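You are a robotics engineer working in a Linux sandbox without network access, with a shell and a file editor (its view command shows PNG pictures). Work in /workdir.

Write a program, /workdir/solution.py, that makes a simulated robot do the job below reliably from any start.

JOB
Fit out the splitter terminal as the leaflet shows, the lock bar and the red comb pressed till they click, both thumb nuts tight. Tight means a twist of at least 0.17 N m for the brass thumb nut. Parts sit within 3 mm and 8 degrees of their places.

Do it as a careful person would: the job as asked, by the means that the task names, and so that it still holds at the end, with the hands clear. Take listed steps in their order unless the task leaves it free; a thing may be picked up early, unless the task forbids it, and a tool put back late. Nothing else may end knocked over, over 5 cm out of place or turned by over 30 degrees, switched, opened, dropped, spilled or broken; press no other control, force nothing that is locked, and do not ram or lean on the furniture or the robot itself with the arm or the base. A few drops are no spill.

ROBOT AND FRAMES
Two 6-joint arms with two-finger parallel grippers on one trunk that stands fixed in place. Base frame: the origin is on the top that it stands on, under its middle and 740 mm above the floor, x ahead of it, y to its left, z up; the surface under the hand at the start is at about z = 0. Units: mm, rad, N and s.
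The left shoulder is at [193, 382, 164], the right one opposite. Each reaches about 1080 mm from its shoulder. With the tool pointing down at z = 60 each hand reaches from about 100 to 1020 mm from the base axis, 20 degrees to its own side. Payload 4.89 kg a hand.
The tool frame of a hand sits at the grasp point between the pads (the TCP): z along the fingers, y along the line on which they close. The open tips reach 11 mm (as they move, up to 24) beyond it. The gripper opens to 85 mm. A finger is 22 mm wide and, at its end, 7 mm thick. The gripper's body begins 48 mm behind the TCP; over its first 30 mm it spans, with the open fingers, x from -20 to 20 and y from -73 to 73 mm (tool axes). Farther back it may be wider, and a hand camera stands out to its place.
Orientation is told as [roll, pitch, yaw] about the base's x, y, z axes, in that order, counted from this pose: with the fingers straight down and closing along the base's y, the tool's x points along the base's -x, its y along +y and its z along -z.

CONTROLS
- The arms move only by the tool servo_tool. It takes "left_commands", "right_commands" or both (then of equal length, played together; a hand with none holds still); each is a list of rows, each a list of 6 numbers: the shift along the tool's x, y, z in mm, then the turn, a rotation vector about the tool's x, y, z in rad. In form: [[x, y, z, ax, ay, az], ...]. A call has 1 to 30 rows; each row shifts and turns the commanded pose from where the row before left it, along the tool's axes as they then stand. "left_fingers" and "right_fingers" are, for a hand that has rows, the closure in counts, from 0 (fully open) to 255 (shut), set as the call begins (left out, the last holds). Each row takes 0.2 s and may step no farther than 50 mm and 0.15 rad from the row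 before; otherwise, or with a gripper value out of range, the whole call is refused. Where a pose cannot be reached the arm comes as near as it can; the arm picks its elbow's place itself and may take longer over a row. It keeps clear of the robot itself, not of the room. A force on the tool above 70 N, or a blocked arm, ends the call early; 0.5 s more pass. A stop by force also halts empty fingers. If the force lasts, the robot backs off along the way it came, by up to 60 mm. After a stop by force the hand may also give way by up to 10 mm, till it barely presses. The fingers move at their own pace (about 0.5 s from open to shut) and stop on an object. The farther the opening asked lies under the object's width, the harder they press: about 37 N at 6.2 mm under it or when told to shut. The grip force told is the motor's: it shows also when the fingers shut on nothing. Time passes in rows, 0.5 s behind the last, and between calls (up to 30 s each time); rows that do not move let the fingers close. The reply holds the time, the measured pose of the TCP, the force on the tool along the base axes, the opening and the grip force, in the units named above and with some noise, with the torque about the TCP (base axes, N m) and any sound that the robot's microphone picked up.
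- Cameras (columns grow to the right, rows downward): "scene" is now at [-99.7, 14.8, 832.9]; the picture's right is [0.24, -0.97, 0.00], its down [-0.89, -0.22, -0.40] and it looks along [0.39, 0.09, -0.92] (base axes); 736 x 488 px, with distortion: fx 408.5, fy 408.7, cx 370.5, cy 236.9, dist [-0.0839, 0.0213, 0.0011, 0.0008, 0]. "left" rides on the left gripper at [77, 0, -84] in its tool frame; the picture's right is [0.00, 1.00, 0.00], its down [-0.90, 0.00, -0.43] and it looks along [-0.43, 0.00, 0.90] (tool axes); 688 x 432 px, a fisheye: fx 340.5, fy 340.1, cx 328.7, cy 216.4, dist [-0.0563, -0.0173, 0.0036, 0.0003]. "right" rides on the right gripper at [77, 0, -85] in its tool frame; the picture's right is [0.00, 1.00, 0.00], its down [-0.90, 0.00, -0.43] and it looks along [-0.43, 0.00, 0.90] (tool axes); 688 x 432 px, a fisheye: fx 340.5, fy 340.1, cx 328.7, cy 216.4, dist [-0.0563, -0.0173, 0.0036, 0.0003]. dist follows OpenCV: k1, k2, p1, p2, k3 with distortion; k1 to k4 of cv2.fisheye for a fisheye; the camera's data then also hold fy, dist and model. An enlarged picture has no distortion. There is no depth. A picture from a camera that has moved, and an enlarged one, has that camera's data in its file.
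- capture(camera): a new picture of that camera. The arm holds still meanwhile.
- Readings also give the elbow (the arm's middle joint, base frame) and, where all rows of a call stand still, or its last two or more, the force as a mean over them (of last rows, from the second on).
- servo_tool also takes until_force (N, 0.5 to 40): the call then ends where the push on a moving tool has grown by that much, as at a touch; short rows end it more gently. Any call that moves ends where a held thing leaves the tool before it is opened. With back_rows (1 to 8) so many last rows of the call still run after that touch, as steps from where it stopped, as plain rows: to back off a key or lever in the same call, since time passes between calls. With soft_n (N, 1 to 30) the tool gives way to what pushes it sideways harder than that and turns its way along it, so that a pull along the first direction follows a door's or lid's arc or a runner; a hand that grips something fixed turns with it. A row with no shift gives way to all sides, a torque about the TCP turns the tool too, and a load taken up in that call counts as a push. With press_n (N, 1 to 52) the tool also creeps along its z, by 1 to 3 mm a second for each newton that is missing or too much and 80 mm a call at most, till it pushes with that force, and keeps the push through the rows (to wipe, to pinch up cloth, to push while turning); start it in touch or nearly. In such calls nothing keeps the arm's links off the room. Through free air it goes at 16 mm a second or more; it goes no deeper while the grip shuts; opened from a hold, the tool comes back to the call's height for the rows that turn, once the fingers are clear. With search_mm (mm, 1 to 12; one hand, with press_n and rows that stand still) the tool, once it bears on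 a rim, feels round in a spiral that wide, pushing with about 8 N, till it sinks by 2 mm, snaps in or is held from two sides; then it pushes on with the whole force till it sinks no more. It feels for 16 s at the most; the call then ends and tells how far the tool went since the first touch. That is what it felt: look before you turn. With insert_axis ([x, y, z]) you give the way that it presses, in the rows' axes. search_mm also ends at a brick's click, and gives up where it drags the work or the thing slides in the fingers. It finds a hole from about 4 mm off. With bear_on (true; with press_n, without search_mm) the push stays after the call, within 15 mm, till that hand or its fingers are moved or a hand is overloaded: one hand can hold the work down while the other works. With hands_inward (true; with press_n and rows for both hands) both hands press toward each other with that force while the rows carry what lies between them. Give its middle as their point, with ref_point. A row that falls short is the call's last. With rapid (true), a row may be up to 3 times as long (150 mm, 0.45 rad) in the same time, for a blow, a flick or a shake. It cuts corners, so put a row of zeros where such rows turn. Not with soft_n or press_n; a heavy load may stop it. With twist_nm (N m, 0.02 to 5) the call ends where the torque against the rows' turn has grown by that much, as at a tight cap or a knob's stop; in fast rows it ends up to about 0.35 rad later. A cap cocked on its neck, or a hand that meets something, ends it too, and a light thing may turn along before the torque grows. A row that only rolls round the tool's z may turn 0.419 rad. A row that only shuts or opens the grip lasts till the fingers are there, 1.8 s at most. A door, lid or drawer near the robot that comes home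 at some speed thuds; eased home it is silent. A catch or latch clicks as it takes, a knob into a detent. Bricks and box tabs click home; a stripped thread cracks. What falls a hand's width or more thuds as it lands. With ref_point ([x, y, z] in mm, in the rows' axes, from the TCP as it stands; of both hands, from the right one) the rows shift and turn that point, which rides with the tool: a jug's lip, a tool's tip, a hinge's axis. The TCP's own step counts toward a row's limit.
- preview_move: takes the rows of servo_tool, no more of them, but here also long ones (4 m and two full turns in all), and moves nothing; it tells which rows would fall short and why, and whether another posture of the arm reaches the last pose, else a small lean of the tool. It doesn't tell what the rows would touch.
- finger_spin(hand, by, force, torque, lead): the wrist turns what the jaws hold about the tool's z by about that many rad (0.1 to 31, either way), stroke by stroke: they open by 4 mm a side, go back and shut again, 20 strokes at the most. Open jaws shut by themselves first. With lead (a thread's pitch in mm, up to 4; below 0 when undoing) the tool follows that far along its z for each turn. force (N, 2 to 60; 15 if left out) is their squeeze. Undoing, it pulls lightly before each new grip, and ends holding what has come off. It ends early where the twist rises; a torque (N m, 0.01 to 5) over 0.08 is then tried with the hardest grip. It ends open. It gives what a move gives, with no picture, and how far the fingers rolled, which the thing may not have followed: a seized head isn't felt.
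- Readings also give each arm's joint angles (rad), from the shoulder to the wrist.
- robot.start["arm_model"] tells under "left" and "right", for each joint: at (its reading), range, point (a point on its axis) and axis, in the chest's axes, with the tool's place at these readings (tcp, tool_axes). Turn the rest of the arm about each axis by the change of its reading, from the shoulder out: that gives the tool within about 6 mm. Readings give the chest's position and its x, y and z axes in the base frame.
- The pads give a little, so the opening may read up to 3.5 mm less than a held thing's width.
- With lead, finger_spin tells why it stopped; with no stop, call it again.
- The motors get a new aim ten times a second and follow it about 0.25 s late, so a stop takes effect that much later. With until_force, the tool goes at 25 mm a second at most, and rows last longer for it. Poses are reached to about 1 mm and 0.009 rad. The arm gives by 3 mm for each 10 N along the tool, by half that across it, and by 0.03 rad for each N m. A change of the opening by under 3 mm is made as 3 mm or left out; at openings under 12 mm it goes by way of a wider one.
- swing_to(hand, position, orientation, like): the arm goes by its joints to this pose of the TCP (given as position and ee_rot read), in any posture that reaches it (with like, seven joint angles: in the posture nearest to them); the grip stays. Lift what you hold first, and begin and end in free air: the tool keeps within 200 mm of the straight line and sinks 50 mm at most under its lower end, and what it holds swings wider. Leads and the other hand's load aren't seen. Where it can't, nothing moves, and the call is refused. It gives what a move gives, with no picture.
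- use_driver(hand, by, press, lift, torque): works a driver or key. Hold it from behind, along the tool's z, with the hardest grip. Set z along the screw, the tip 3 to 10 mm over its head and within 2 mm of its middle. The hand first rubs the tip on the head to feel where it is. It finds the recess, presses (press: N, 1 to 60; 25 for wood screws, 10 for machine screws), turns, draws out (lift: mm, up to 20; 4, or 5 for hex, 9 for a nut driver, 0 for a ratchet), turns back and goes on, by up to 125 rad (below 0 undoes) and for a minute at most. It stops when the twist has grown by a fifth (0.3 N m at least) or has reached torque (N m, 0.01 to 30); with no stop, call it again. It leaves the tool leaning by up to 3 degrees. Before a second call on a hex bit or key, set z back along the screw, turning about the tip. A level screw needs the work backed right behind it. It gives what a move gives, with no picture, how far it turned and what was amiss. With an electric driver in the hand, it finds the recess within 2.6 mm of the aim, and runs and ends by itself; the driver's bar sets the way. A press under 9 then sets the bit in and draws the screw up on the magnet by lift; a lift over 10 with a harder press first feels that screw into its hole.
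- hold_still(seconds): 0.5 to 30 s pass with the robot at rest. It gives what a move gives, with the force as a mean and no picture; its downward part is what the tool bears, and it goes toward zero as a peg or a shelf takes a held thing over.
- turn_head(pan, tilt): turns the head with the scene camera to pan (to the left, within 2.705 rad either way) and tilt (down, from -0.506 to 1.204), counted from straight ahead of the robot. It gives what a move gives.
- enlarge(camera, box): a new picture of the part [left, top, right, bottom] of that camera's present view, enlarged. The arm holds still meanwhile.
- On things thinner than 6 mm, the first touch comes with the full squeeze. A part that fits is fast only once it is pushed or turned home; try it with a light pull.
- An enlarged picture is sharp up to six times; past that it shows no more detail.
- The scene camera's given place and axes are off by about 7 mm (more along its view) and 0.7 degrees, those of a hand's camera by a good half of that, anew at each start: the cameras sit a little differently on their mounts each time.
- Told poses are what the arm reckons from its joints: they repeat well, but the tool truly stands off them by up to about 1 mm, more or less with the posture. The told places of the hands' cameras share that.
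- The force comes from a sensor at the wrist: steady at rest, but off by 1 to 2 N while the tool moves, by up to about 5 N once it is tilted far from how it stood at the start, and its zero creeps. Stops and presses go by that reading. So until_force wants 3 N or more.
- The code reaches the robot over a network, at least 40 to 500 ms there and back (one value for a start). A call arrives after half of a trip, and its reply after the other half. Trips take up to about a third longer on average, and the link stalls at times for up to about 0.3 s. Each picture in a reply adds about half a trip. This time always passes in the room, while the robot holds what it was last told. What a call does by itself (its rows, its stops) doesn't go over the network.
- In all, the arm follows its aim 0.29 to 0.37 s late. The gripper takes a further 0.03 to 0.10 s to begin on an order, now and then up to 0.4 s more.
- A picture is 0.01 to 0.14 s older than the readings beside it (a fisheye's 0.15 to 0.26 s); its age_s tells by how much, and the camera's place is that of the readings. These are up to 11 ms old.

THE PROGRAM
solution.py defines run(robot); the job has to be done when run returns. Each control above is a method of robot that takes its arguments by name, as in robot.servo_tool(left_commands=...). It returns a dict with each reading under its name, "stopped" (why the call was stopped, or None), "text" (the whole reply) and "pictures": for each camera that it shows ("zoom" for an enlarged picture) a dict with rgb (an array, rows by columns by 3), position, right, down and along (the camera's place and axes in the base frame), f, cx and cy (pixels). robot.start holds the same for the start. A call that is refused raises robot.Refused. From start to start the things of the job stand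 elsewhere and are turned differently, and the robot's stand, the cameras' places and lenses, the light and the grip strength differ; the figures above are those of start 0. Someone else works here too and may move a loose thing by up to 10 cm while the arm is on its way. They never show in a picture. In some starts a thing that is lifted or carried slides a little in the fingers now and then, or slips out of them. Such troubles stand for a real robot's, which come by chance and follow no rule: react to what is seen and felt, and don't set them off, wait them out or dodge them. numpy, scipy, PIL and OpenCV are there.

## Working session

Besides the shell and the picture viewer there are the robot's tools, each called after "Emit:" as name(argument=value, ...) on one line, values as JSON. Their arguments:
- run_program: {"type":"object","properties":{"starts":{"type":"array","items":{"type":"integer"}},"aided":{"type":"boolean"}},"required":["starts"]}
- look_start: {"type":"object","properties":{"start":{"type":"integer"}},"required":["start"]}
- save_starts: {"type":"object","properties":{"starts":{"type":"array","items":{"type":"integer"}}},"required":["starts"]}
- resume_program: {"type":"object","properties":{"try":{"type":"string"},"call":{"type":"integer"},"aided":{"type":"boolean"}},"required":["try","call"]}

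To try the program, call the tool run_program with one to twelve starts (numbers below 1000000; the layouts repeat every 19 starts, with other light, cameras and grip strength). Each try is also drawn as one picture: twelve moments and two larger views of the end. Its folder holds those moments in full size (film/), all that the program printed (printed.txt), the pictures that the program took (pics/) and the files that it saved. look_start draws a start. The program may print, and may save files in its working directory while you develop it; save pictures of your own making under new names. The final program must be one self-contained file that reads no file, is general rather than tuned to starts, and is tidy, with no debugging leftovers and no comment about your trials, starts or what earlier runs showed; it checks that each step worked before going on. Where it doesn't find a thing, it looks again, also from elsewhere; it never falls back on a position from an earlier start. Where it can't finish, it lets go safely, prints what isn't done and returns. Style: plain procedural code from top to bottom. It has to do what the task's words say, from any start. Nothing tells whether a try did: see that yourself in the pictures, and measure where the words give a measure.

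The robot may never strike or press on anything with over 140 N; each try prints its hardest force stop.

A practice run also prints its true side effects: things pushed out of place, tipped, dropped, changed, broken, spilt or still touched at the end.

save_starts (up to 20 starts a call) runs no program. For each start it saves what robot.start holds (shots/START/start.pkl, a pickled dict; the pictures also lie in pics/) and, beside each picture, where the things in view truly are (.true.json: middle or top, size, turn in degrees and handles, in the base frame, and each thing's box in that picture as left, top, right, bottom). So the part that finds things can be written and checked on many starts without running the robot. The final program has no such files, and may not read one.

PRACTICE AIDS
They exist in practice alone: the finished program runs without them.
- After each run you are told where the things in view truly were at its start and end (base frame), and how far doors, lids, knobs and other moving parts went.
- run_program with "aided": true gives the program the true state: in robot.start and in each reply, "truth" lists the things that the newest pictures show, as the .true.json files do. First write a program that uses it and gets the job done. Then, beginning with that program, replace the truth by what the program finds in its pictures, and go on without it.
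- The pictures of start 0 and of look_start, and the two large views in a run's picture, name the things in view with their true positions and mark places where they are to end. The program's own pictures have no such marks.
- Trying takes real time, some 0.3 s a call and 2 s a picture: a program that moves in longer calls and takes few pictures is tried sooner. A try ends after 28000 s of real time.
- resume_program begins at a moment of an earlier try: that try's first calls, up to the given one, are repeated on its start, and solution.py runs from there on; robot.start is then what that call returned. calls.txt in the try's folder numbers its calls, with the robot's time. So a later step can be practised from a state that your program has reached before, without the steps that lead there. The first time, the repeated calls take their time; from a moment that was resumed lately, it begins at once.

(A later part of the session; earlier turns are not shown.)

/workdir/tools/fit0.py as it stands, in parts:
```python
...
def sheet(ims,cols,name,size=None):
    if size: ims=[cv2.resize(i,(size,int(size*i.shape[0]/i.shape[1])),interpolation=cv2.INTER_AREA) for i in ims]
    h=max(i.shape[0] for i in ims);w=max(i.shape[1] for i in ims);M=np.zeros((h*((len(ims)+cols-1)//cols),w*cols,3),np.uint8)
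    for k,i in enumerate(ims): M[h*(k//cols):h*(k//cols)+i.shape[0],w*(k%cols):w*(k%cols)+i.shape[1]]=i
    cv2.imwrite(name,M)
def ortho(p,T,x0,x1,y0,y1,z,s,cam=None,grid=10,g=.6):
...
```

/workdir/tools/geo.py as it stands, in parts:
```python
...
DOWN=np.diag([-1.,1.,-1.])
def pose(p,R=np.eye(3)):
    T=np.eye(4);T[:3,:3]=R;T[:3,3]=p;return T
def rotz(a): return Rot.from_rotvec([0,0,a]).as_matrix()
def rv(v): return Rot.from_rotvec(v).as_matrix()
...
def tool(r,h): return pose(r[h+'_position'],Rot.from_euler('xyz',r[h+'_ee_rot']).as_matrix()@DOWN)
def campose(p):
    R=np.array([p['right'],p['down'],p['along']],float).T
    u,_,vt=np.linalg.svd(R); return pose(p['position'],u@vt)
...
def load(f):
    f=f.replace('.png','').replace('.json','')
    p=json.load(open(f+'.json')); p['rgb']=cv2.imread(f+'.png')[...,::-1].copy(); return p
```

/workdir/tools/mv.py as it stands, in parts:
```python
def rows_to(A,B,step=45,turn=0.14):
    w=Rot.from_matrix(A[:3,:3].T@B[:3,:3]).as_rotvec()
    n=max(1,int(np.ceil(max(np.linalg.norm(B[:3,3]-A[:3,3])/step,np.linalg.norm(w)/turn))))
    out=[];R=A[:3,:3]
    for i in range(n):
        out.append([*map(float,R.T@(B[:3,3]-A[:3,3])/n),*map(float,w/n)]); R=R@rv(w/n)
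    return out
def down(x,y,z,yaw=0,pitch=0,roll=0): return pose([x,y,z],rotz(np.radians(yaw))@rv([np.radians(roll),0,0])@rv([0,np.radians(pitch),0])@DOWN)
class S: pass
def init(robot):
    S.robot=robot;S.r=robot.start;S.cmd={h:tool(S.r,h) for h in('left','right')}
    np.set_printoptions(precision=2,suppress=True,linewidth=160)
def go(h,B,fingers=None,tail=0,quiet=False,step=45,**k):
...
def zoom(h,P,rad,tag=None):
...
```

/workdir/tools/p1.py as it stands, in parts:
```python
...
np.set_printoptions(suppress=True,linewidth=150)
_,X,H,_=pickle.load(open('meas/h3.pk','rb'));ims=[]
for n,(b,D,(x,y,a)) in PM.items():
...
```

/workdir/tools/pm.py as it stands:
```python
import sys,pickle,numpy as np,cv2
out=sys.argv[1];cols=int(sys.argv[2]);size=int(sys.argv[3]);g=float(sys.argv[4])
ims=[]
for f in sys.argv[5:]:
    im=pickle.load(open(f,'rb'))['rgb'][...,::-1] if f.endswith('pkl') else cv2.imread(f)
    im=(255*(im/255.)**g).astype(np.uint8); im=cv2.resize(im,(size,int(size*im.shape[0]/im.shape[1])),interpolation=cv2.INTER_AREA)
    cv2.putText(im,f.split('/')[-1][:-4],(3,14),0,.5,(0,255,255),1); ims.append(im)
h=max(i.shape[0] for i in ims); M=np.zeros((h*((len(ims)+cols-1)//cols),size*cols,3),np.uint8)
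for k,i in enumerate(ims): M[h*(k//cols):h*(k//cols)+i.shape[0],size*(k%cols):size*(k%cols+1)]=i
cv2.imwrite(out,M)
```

View /workdir/v/a.png

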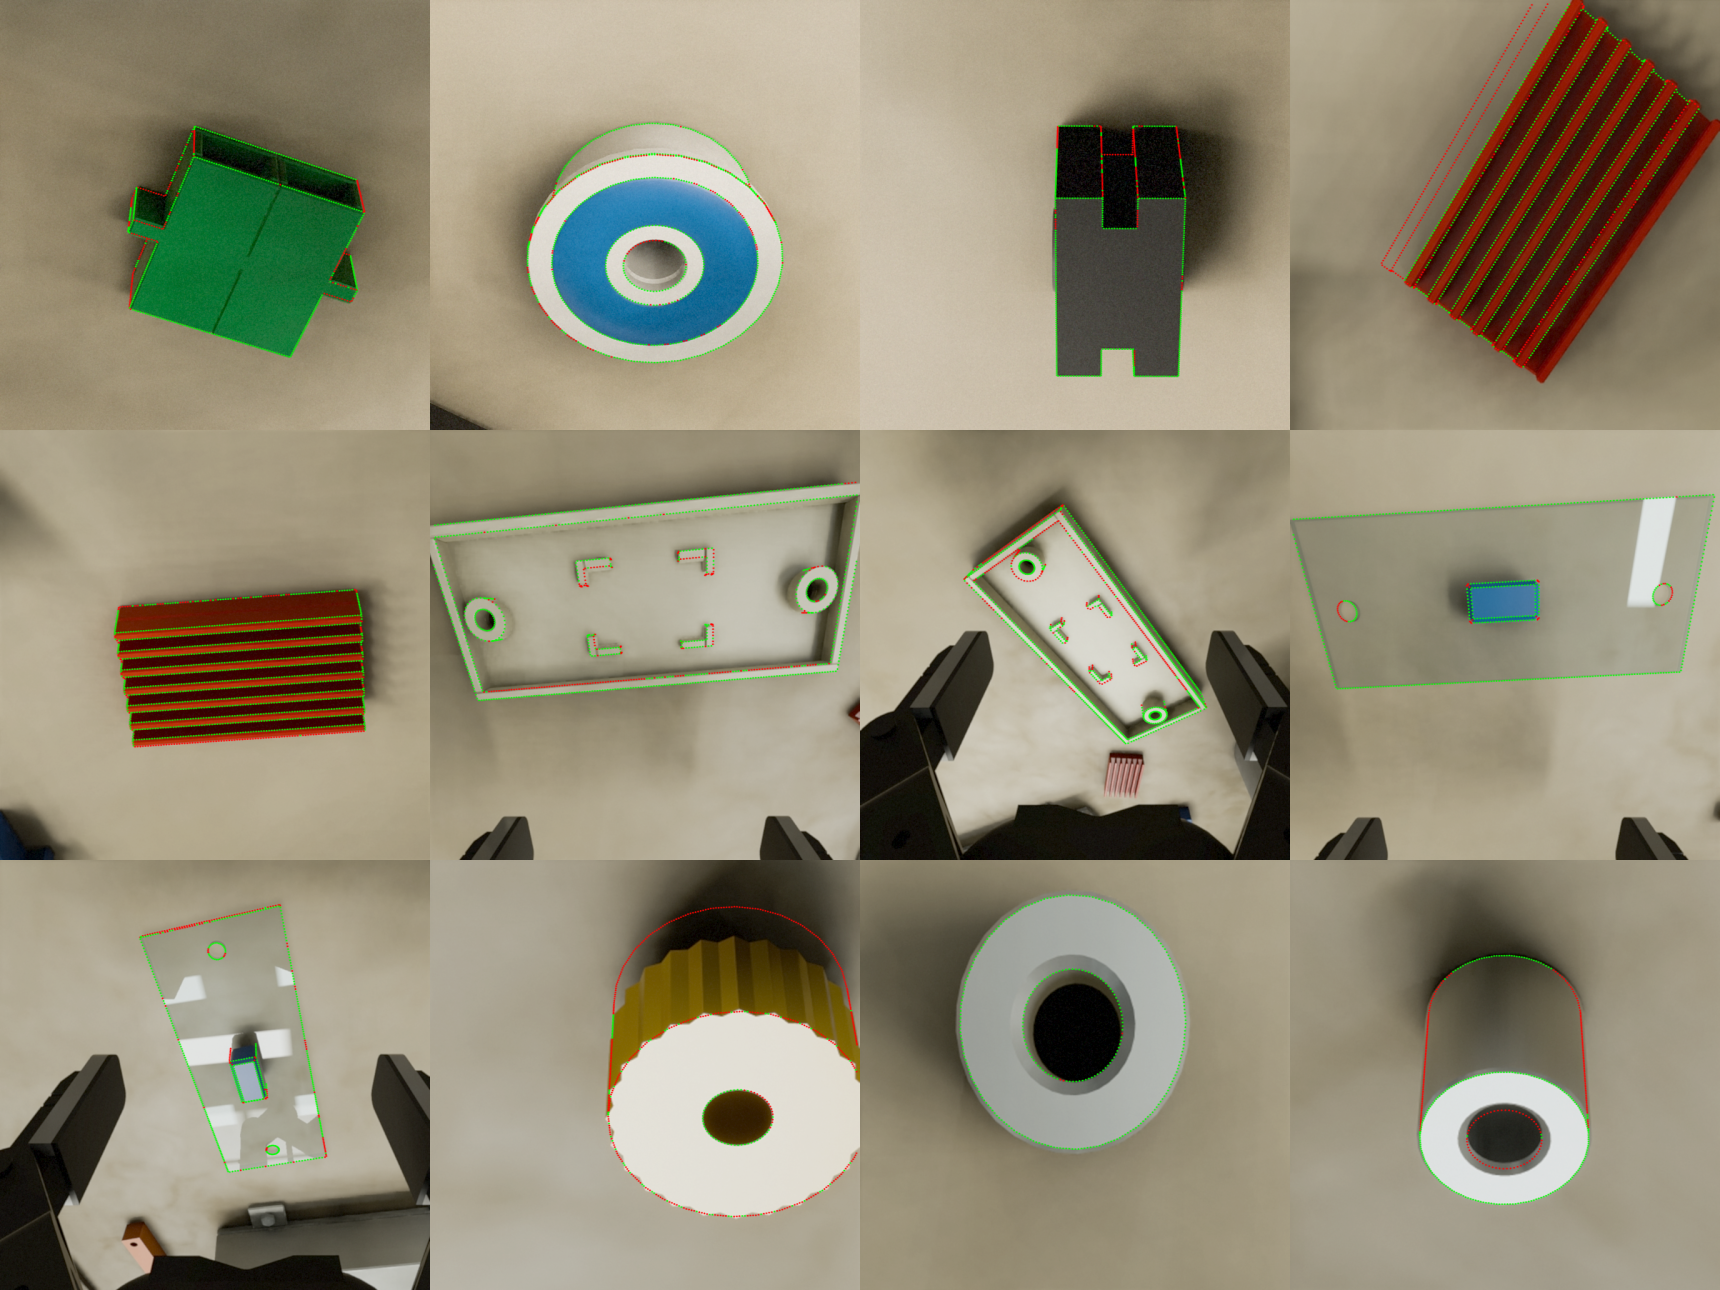

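```bash
cd /workdir; cat > exp.py <<'E'
import time
def prev(h,poses):
    A=S.cmd[h];rows=[]
    for B in poses:
        rows+=rows_to(A,B,4000,3);A=B
    return S.robot.preview_move(**{h+'_commands':rows})
def run(robot):
    init(robot)
    go('left',down(420,300,200)); go('right',down(400,-500,300))
    for P in ([down(300,300,100),down(300,300,25)],[down(300,300,100),down(170,360,100),down(170,360,25)],[down(300,100,100),down(60,0,100),down(60,0,25)],[down(400,300,200,90),down(400,300,200,180),down(400,300,200,270)],[down(1100,300,100)]):
        t=time.time();r=prev('left',P);print(r, time.time()-t)
    p=robot.start['pictures']['scene']
    for pan,tilt in((0,1.204),):
        robot.turn_head(pan=pan,tilt=tilt)
    go('right',down(330,-150,330,150));  go('right',down(330,-150,330,150,-50)); robot.capture(camera='right')
    go('right',down(330,-200,200,150,-70)); robot.capture(camera='right')
    go('left',down(330,200,200,0)); go('right',down(400,-200,200,90,-80)); robot.capture(camera='right')
    robot.capture(camera='scene')
E
cat tools/geo.py tools/mv.py exp.py > solution.py
```

```text
(no output)
```

Emit:
run_program(starts=[1])

```text
start 1: the program ran to its end; ended at 24 s after 17 calls; force stops 0; side effects: none; picture: runs/007_start1/film.png
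truly, at the start (base frame, mm): black splitter block middle [373.0, 363.0, 7.0], turned -141.0 degrees; green duplex adapter middle [430.0, 235.0, 5.0], turned 157.0 degrees; green duplex adapter middle [154.0, 191.0, 5.0], turned 54.0 degrees; green duplex adapter middle [230.0, 217.0, 5.0], turned -124.0 degrees; green duplex adapter middle [269.0, 145.0, 5.0], turned -68.0 degrees; blue duplex adapter middle [182.0, -35.0, 5.0], turned -100.0 degrees; blue duplex adapter middle [558.0, 362.0, 5.0], turned 164.0 degrees; routing drum middle [342.0, 181.0, 10.0], turned 130.0 degrees; cable grommet middle [114.0, 274.0, 8.0], turned 146.0 degrees; tray spacer middle [404.0, -447.0, 9.0], turned -135.0 degrees; routing drum middle [184.0, 80.0, 10.0], turned 29.0 degrees; cable grommet middle [249.0, 302.0, 8.0], turned 48.0 degrees; tray spacer middle [358.0, -503.0, 9.0], turned -58.0 degrees; cream splice cassette middle [100.0, -181.0, 6.0], turned -6.0 degrees; clear cassette cover middle [296.0, -390.0, 8.0], turned -83.0 degrees; orange lock bar middle [454.0, -41.0, 5.0], turned -79.0 degrees
truly, at the end (base frame, mm): black splitter block middle [373.0, 363.0, 7.0], turned -141.0 degrees; green duplex adapter middle [430.0, 235.0, 5.0], turned 157.0 degrees; green duplex adapter middle [154.0, 191.0, 5.0], turned 54.0 degrees; green duplex adapter middle [230.0, 217.0, 5.0], turned -124.0 degrees; green duplex adapter middle [269.0, 145.0, 5.0], turned -68.0 degrees; blue duplex adapter middle [182.0, -35.0, 5.0], turned -100.0 degrees; blue duplex adapter middle [558.0, 362.0, 5.0], turned 164.0 degrees; routing drum middle [342.0, 181.0, 10.0], turned 130.0 degrees; cable grommet middle [114.0, 274.0, 8.0], turned 146.0 degrees; tray spacer middle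 [404.0, -447.0, 9.0], turned -135.0 degrees; routing drum middle [184.0, 80.0, 10.0], turned 29.0 degrees; cable grommet middle [249.0, 302.0, 8.0], turned 48.0 degrees; tray spacer middle [358.0, -503.0, 9.0], turned -58.0 degrees; cream splice cassette middle [100.0, -181.0, 6.0], turned -6.0 degrees; clear cassette cover middle [296.0, -390.0, 8.0], turned -83.0 degrees; orange lock bar middle [454.0, -41.0, 5.0], turned -79.0 degrees
-0.3  0.5 -0.1] [-4. -2. -2.] F [0.0, -1.0, 0.0] 85.3 None
right 4.6 [ 400. -500.  300.] err [ 0.2  0.1 -0.9] [ 0. -3.  0.] F [0.4, 0.0, -0.1] 85.3 None
{'stopped': None, 'text': 'every row is in reach', 'every row is in reach': '', 'pictures': {}} 0.24402832984924316
{'stopped': None, 'text': "left hand would fall short: row 2, 3 (row 2: the arm would meet the robot's body; short by 95.0 mm and 0.0 rad; no clear posture reaches the last pose from here)", 'left hand would fall short': "row 2, 3 (row 2: the arm would meet the robot's body; short by 95.0 mm and 0.0 rad; no clear posture reaches the last pose from here)", 'pictures': {}} 0.26955223083496094
{'stopped': None, 'text': "left hand would fall short: row 2, 3 (row 2: the arm would meet the robot's body; short by 34.0 mm and 0.0 rad; no clear posture reaches the last pose from here; it does with the tool turned by [-0.524, 0.0, 0.0] rad about the base axes)", 'left hand would fall short': "row 2, 3 (row 2: the arm would meet the robot's body; short by 34.0 mm and 0.0 rad; no clear posture reaches the last pose from here; it does with the tool turned by [-0.524, 0.0, 0.0] rad about the base axes)", 'pictures': {}} 0.5883979797363281
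{'stopped': None, 'text': 'left hand would fall short: row 3 (row 3: joint 6 at its end (1 is at the shoulder); short by 2.0 mm and 1.606 rad; another posture of the arm reaches the last pose)', 'left hand would fall short': 'row 3 (row 3: joint 6 at its end (1 is at the shoulder); short by 2.0 mm and 1.606 rad; another posture of the arm reaches the last pose)', 'pictures': {}} 0.2726004123687744
{'stopped': None, 'text': 'left hand would fall short: row 1 (row 1: joint 3 at its end (1 is at the shoulder); short by 146.0 mm and 0.0 rad; no clear posture reaches the last pose from here)', 'left hand would fall short': 'row 1 (row 1: joint 3 at its end (1 is at the shoulder); short by 146.0 mm and 0.0 rad; no clear posture reaches the last pose from here)', 'pictures': {}} 0.24564695358276367
right 13.0 [ 330. -150.  330.] err [ 0.9  0.4 -0.3] [-3.74 -2.46 -3.  ] F [0.3, -0.5, -0.2] 85.3 None
right 15.4 [ 330. -150.  330.] err [0.8 0.3 0.2] [ 0.28 -2.09 -3.52] F [-1.3, 1.7, -0.3] 85.3 None
right 17.8 [ 330. -200.  200.] err [0.7 0.7 0.2] [5.09 5.46 0.3 ] F [-2.0, 2.7, -1.0] 85.3 None
left 20.2 [330. 200. 200.] err [-0.1  0.3  0.4] [ 3. -2.  0.] F [0.2, 0.3, 0.3] 85.3 None
right 22.9 [ 400. -200.  200.] err [ 1.2 -0.7 -0.2] [ 3.74  0.33 -2.83] F [-1.0, -1.3, 1.0] 85.3 None
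```

```bash
cd /workdir; rm -f v/*; R=$(ls -d runs/* | tail -1); head -8 $R/printed.txt;  python3 tools/pm.py v/a.png 2 700 0.6 $(ls $R/pics/*.png | tail -4)
```

```text
left 2.1 [420. 300. 200.] err [-0.3  0.5 -0.1] [-4. -2. -2.] F [0.0, -1.0, 0.0] 85.3 None
right 4.6 [ 400. -500.  300.] err [ 0.2  0.1 -0.9] [ 0. -3.  0.] F [0.4, 0.0, -0.1] 85.3 None
{'stopped': None, 'text': 'every row is in reach', 'every row is in reach': '', 'pictures': {}} 0.24402832984924316
{'stopped': None, 'text': "left hand would fall short: row 2, 3 (row 2: the arm would meet the robot's body; short by 95.0 mm and 0.0 rad; no clear posture reaches the last pose from here)", 'left hand would fall short': "row 2, 3 (row 2: the arm would meet the robot's body; short by 95.0 mm and 0.0 rad; no clear posture reaches the last pose from here)", 'pictures': {}} 0.26955223083496094
{'stopped': None, 'text': "left hand would fall short: row 2, 3 (row 2: the arm would meet the robot's body; short by 34.0 mm and 0.0 rad; no clear posture reaches the last pose from here; it does with the tool turned by [-0.524, 0.0, 0.0] rad about the base axes)", 'left hand would fall short': "row 2, 3 (row 2: the arm would meet the robot's body; short by 34.0 mm and 0.0 rad; no clear posture reaches the last pose from here; it does with the tool turned by [-0.524, 0.0, 0.0] rad about the base axes)", 'pictures': {}} 0.5883979797363281
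{'stopped': None, 'text': 'left hand would fall short: row 3 (row 3: joint 6 at its end (1 is at the shoulder); short by 2.0 mm and 1.606 rad; another posture of the arm reaches the last pose)', 'left hand would fall short': 'row 3 (row 3: joint 6 at its end (1 is at the shoulder); short by 2.0 mm and 1.606 rad; another posture of the arm reaches the last pose)', 'pictures': {}} 0.2726004123687744
{'stopped': None, 'text': 'left hand would fall short: row 1 (row 1: joint 3 at its end (1 is at the shoulder); short by 146.0 mm and 0.0 rad; no clear posture reaches the last pose from here)', 'left hand would fall short': 'row 1 (row 1: joint 3 at its end (1 is at the shoulder); short by 146.0 mm and 0.0 rad; no clear posture reaches the last pose from here)', 'pictures': {}} 0.24564695358276367
right 13.0 [ 330. -150.  330.] err [ 0.9  0.4 -0.3] [-3.74 -2.46 -3.  ] F [0.3, -0.5, -0.2] 85.3 None
```

View /workdir/v/a.png

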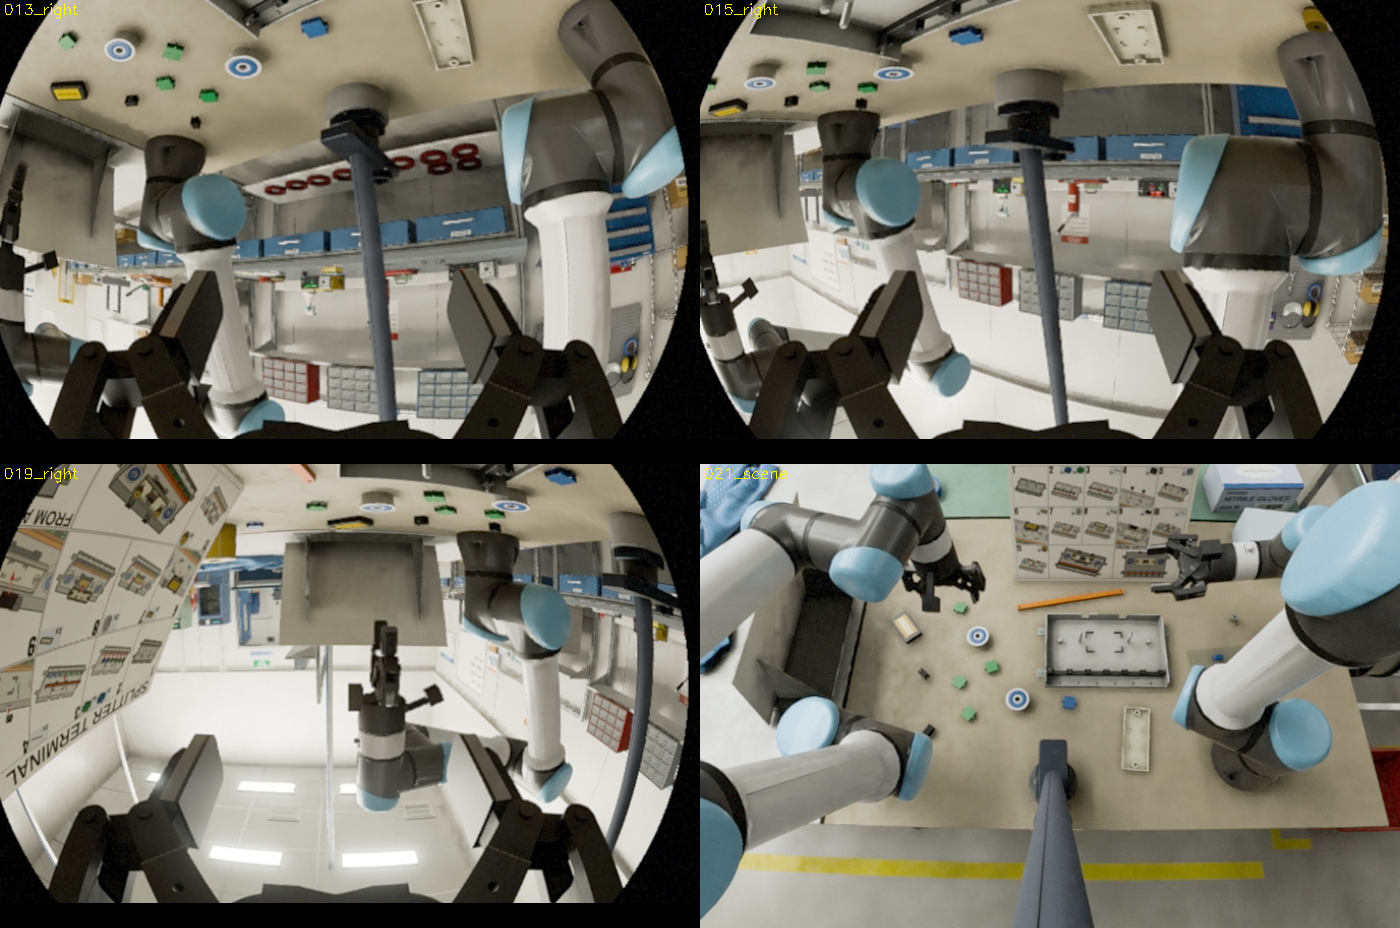

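```bash
cd /workdir; cat > exp.py <<'E'
def leaned(x,y,z,yaw,lx=0,ly=0): return pose([x,y,z],rv([-ly,lx,0])@rotz(yaw)@DOWN)
def run(robot):
    init(robot);rng=np.random.default_rng(1);log=[]
    go('left',down(330,250,200,-90)); go('right',down(330,-200,150,90,-50))
    for k,c in enumerate((0,175)):
        go('left',down(330,250,200,-90),fingers=c,tail=4); zoom('right',(330,250,260),140,f'side{k}')
    go('left',down(330,250,200,0),tail=2); zoom('right',(330,250,260),140,'side2')
    go('right',down(330,-200,150,150,-50),tail=2); zoom('right',(0,0,90),150,'mast0')
    go('right',down(330,-200,150,90)); go('right',down(420,-300,300,0)); go('right',down(350,-600,330,0))
    def probe(h,via,A,B,n=24):
        P=[*via,A];rows=[];c=S.cmd[h]
        for T in P: rows+=rows_to(c,T,4000,2);c=T
        k=len(rows); rows+=rows_to(A,B,np.linalg.norm(A[:3,3]-B[:3,3])/n+1e-6,9)
        t=robot.preview_move(**{h+'_commands':rows})['text']
        o='left' if h=='right' else 'right'
        log.append(dict(h=h,A=A,B=B,k=k,n=n,text=t,other=tool(S.r,o),q=S.r[o+'_joint angles'],w=S.r[h+'_gripper_width']))
    for fing in (0,150):
        go('left',down(430,250,200,0),fingers=fing)
        for i in range(110):
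            az=rng.uniform(-1.8,.7);d=np.array([np.cos(az),np.sin(az)]);z=rng.choice([25,25,60,110]);yaw=rng.uniform(-2.9,2.9)+np.clip(az+.5,-.2,.2)
            t=rng.choice([0,0,.3,.55,.8]);la=az+rng.uniform(-.9,.9);l=t*np.array([np.cos(la),np.sin(la)])
            r0=330-t*100;A=leaned(*((60,420)+d*r0),z,yaw,*l);B=leaned(*((60,420)+d*(r0-192)),z,yaw,*l)
            probe('left',[leaned(*((60,420)+d*380),150,yaw/2,*l/2)],A,B)
        for i in range(50):
            az=rng.uniform(-.9,1.4);d=np.array([np.cos(az),np.sin(az)]);z=rng.choice([25,25,60,110]);yaw=rng.uniform(-3.6,1.8)
            t=rng.choice([0,0,.3,.55]);la=az+rng.uniform(-.9,.9);l=t*np.array([np.cos(la),np.sin(la)])
            probe('left',[leaned(*d*260,150,yaw/2,*l/2)],leaned(*d*215,z,yaw,*l),leaned(*d*23,z,yaw,*l))
    for park in ((350,-600,330),(60,-850,330),(-250,-700,330)):
        go('right',down(*park,np.degrees(np.arctan2(park[1]+420,park[0]-60))))
        print(S.r['right_joint angles'])
        for i in range(60):
            az=rng.uniform(0.1,1.8);d=np.array([np.cos(az),np.sin(az)]);z=rng.choice([25,25,60,110]);yaw=rng.uniform(-3.9,1.2)
            t=rng.choice([0,0,.3,.55]);la=rng.uniform(0,2);l=t*np.array([np.cos(la),np.sin(la)])
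            probe('left',[leaned(330,-50,150,yaw/2,*l/2)],leaned(*((60,-420)+d*272),z,yaw,*l),leaned(*((60,-420)+d*80),z,yaw,*l))
    pickle.dump(log,open('probe.pk','wb'))
E
cat tools/geo.py tools/mv.py exp.py > solution.py
```

```text
(no output)
```

Emit:
run_program(starts=[0])

```text
start 0: the program ran to its end; ended at 70 s after 518 calls; force stops 4, the hardest at 107 N; side effects: none; picture: runs/008_start0/film.png
truly, at the start (base frame, mm): black splitter block middle [367.0, 321.0, 7.0], turned 76.0 degrees; green duplex adapter middle [204.0, 509.0, 5.0], turned 152.0 degrees; green duplex adapter middle [169.0, 364.0, 5.0], turned 51.0 degrees; green duplex adapter middle [121.0, 235.0, 5.0], turned 17.0 degrees; green duplex adapter middle [266.0, 648.0, 5.0], turned -1.0 degrees; blue duplex adapter middle [304.0, 584.0, 5.0], turned -170.0 degrees; blue duplex adapter middle [118.0, 39.0, 5.0], turned 71.0 degrees; routing drum middle [399.0, 438.0, 10.0], turned -151.0 degrees; cable grommet middle [9.0, 201.0, 8.0], turned 78.0 degrees; tray spacer middle [472.0, -168.0, 9.0], turned -99.0 degrees; routing drum middle [467.0, 550.0, 10.0], turned 18.0 degrees; cable grommet middle [254.0, 320.0, 8.0], turned 130.0 degrees; tray spacer middle [216.0, -224.0, 9.0], turned -40.0 degrees; cream splice cassette middle [80.0, -146.0, 6.0], turned -85.0 degrees; clear cassette cover middle [307.0, -137.0, 8.0], turned -87.0 degrees; orange lock bar middle [387.0, 110.0, 5.0], turned -84.0 degrees
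truly, at the end (base frame, mm): black splitter block middle [367.0, 321.0, 7.0], turned 76.0 degrees; green duplex adapter middle [204.0, 509.0, 5.0], turned 152.0 degrees; green duplex adapter middle [169.0, 364.0, 5.0], turned 51.0 degrees; green duplex adapter middle [121.0, 235.0, 5.0], turned 17.0 degrees; green duplex adapter middle [266.0, 648.0, 5.0], turned -1.0 degrees; blue duplex adapter middle [304.0, 584.0, 5.0], turned -170.0 degrees; blue duplex adapter middle [118.0, 39.0, 5.0], turned 71.0 degrees; routing drum middle [399.0, 438.0, 10.0], turned -151.0 degrees; cable grommet middle [9.0, 201.0, 8.0], turned 78.0 degrees; tray spacer middle [472.0, -168.0, 9.0], turned -99.0 degrees; routing drum middle [467.0, 550.0, 10.0], turned 18.0 degrees; cable grommet middle [254.0, 320.0, 8.0], turned 130.0 degrees; tray spacer middle [216.0, -224.0, 9.0], turned -40.0 degrees; cream splice cassette middle [80.0, -146.0, 6.0], turned -85.0 degrees; clear cassette cover middle [307.0, -137.0, 8.0], turned -87.0 degrees; orange lock bar middle [387.0, 110.0, 5.0], turned -84.0 degrees
ht 24.9 [ 350. -600.  330.] err [22.3 95.2 -7.9] [ 2.03 -6.99 10.01] F [0.7, 5.2, 0.3] 76.4 stopped in row 7 (right hand): the force on the tool passed its limit at 94 N (the readings are from after the stop); the commanded pose is now the measured one
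SHORT ["right joints allow a turn about the tool's z of: [3.665, -2.269]", 'stops so far: 1, the hardest at 94 N', 'stopped in row 7 (right hand): the force on the tool passed its limit at 94 N (the readings are from after the stop); the commanded pose is now the measured one']
left 26.2 [430. 250. 200.] err [-0.7  0.2 -0.3] [ 5. -2.  0.] F [0.3, -0.3, 0.1] 85.2 None
left 40.1 [430. 250. 200.] err [-1.   0.1 -0.3] [ 3. -3.  0.] F [0.2, -0.3, 0.1] 35.2 None
right 53.9 [ 350. -600.  330.] err [23.9 90.9 -7.4] [-47.7   23.96 522.61] F [0.9, 0.6, -0.2] 71.6 stopped in row 3 (right hand): the force on the tool passed its limit at 107 N (the readings are from after the stop); the commanded pose is now the measured one
SHORT ["right joints allow a turn about the tool's z of: [3.665, -2.443]", 'stops so far: 2, the hardest at 107 N', 'stopped in row 3 (right hand): the force on the tool passed its limit at 107 N (the readings are from after the stop); the commanded pose is now the measured one']
[-0.66, -0.476, 0.0, 1.995, 1.543, 1.618, -0.627]
right 59.6 [  60. -850.  330.] err [310.1 340.3  -4.3] [ -40.81   62.87 1505.57] F [1.4, 7.7, 0.0] 70.8 stopped in row 2 (right hand): the force on the tool passed its limit at 92 N (the readings are from after the stop); the commanded pose is now the measured one
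SHORT ["right joints allow a turn about the tool's z of: [3.665, -2.443]", 'stops so far: 3, the hardest at 107 N', 'stopped in row 2 (right hand): the force on the tool passed its limit at 92 N (the readings are from after the stop); the commanded pose is now the measured one']
[-0.66, -0.485, 0.0, 1.993, 1.536, 1.632, -0.597]
right 65.7 [-250. -700.  330.] err [600.5 188.4  -2. ] [ -23.65   93.61 2269.79] F [3.4, 7.2, -0.5] 66.4 stopped in row 3 (right hand): the force on the tool passed its limit at 100 N (the readings are from after the stop); the commanded pose is now the measured one
SHORT ["right joints allow a turn about the tool's z of: [3.491, -2.443]", 'stops so far: 4, the hardest at 107 N', 'stopped in row 3 (right hand): the force on the tool passed its limit at 100 N (the readings are from after the stop); the commanded pose is now the measured one']
[-0.702, -0.539, 0.0, 2.016, 1.513, 1.639, -0.567]
```

```bash
cd /workdir; rm -f v/*; R=$(ls -d runs/* | tail -1); cp $R/*.pkl $R/probe.pk meas/; python3 - <<'E'
import sys; sys.path.insert(0,'tools')
from dims import *
import collections,re
L=pickle.load(open('meas/probe.pk','rb'))
print(collections.Counter(re.sub(r'.*?\(row \d+: ([^;]*);.*',r'\1',l['text']) for l in L))
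_,X,H,_=pickle.load(open('meas/h3.pk','rb'));ims=[]
for k in range(3):
    p=pickle.load(open(f'meas/side{k}.pkl','rb'))
    ims.append(ortho(p,pose([330,250,200],np.array([[0,-1,0],[0,0,-1],[1,0,0.]])),-40,170,-110,110,10 if k<2 else 0,2.6,campose(p)@X,g=.45))
p=pickle.load(open('meas/mast0.pkl','rb'));a=np.arctan2(*(campose(p)[1::-1,3]))
ims.append(ortho(p,pose([0,0,0],rotz(a+np.pi/2)@np.array([[0,-1,0],[0,0,-1],[1,0,0.]])),-10,200,-110,110,0,2.6,campose(p)@X,g=.45))
sheet(ims,2,'v/a.png')
E
```

```text
Counter({"the arm would meet the robot's body": 314, 'the arm would meet the other arm': 173, 'joint 6 at its end (1 is at the shoulder)': 12, 'every row is in reach': 1})
```

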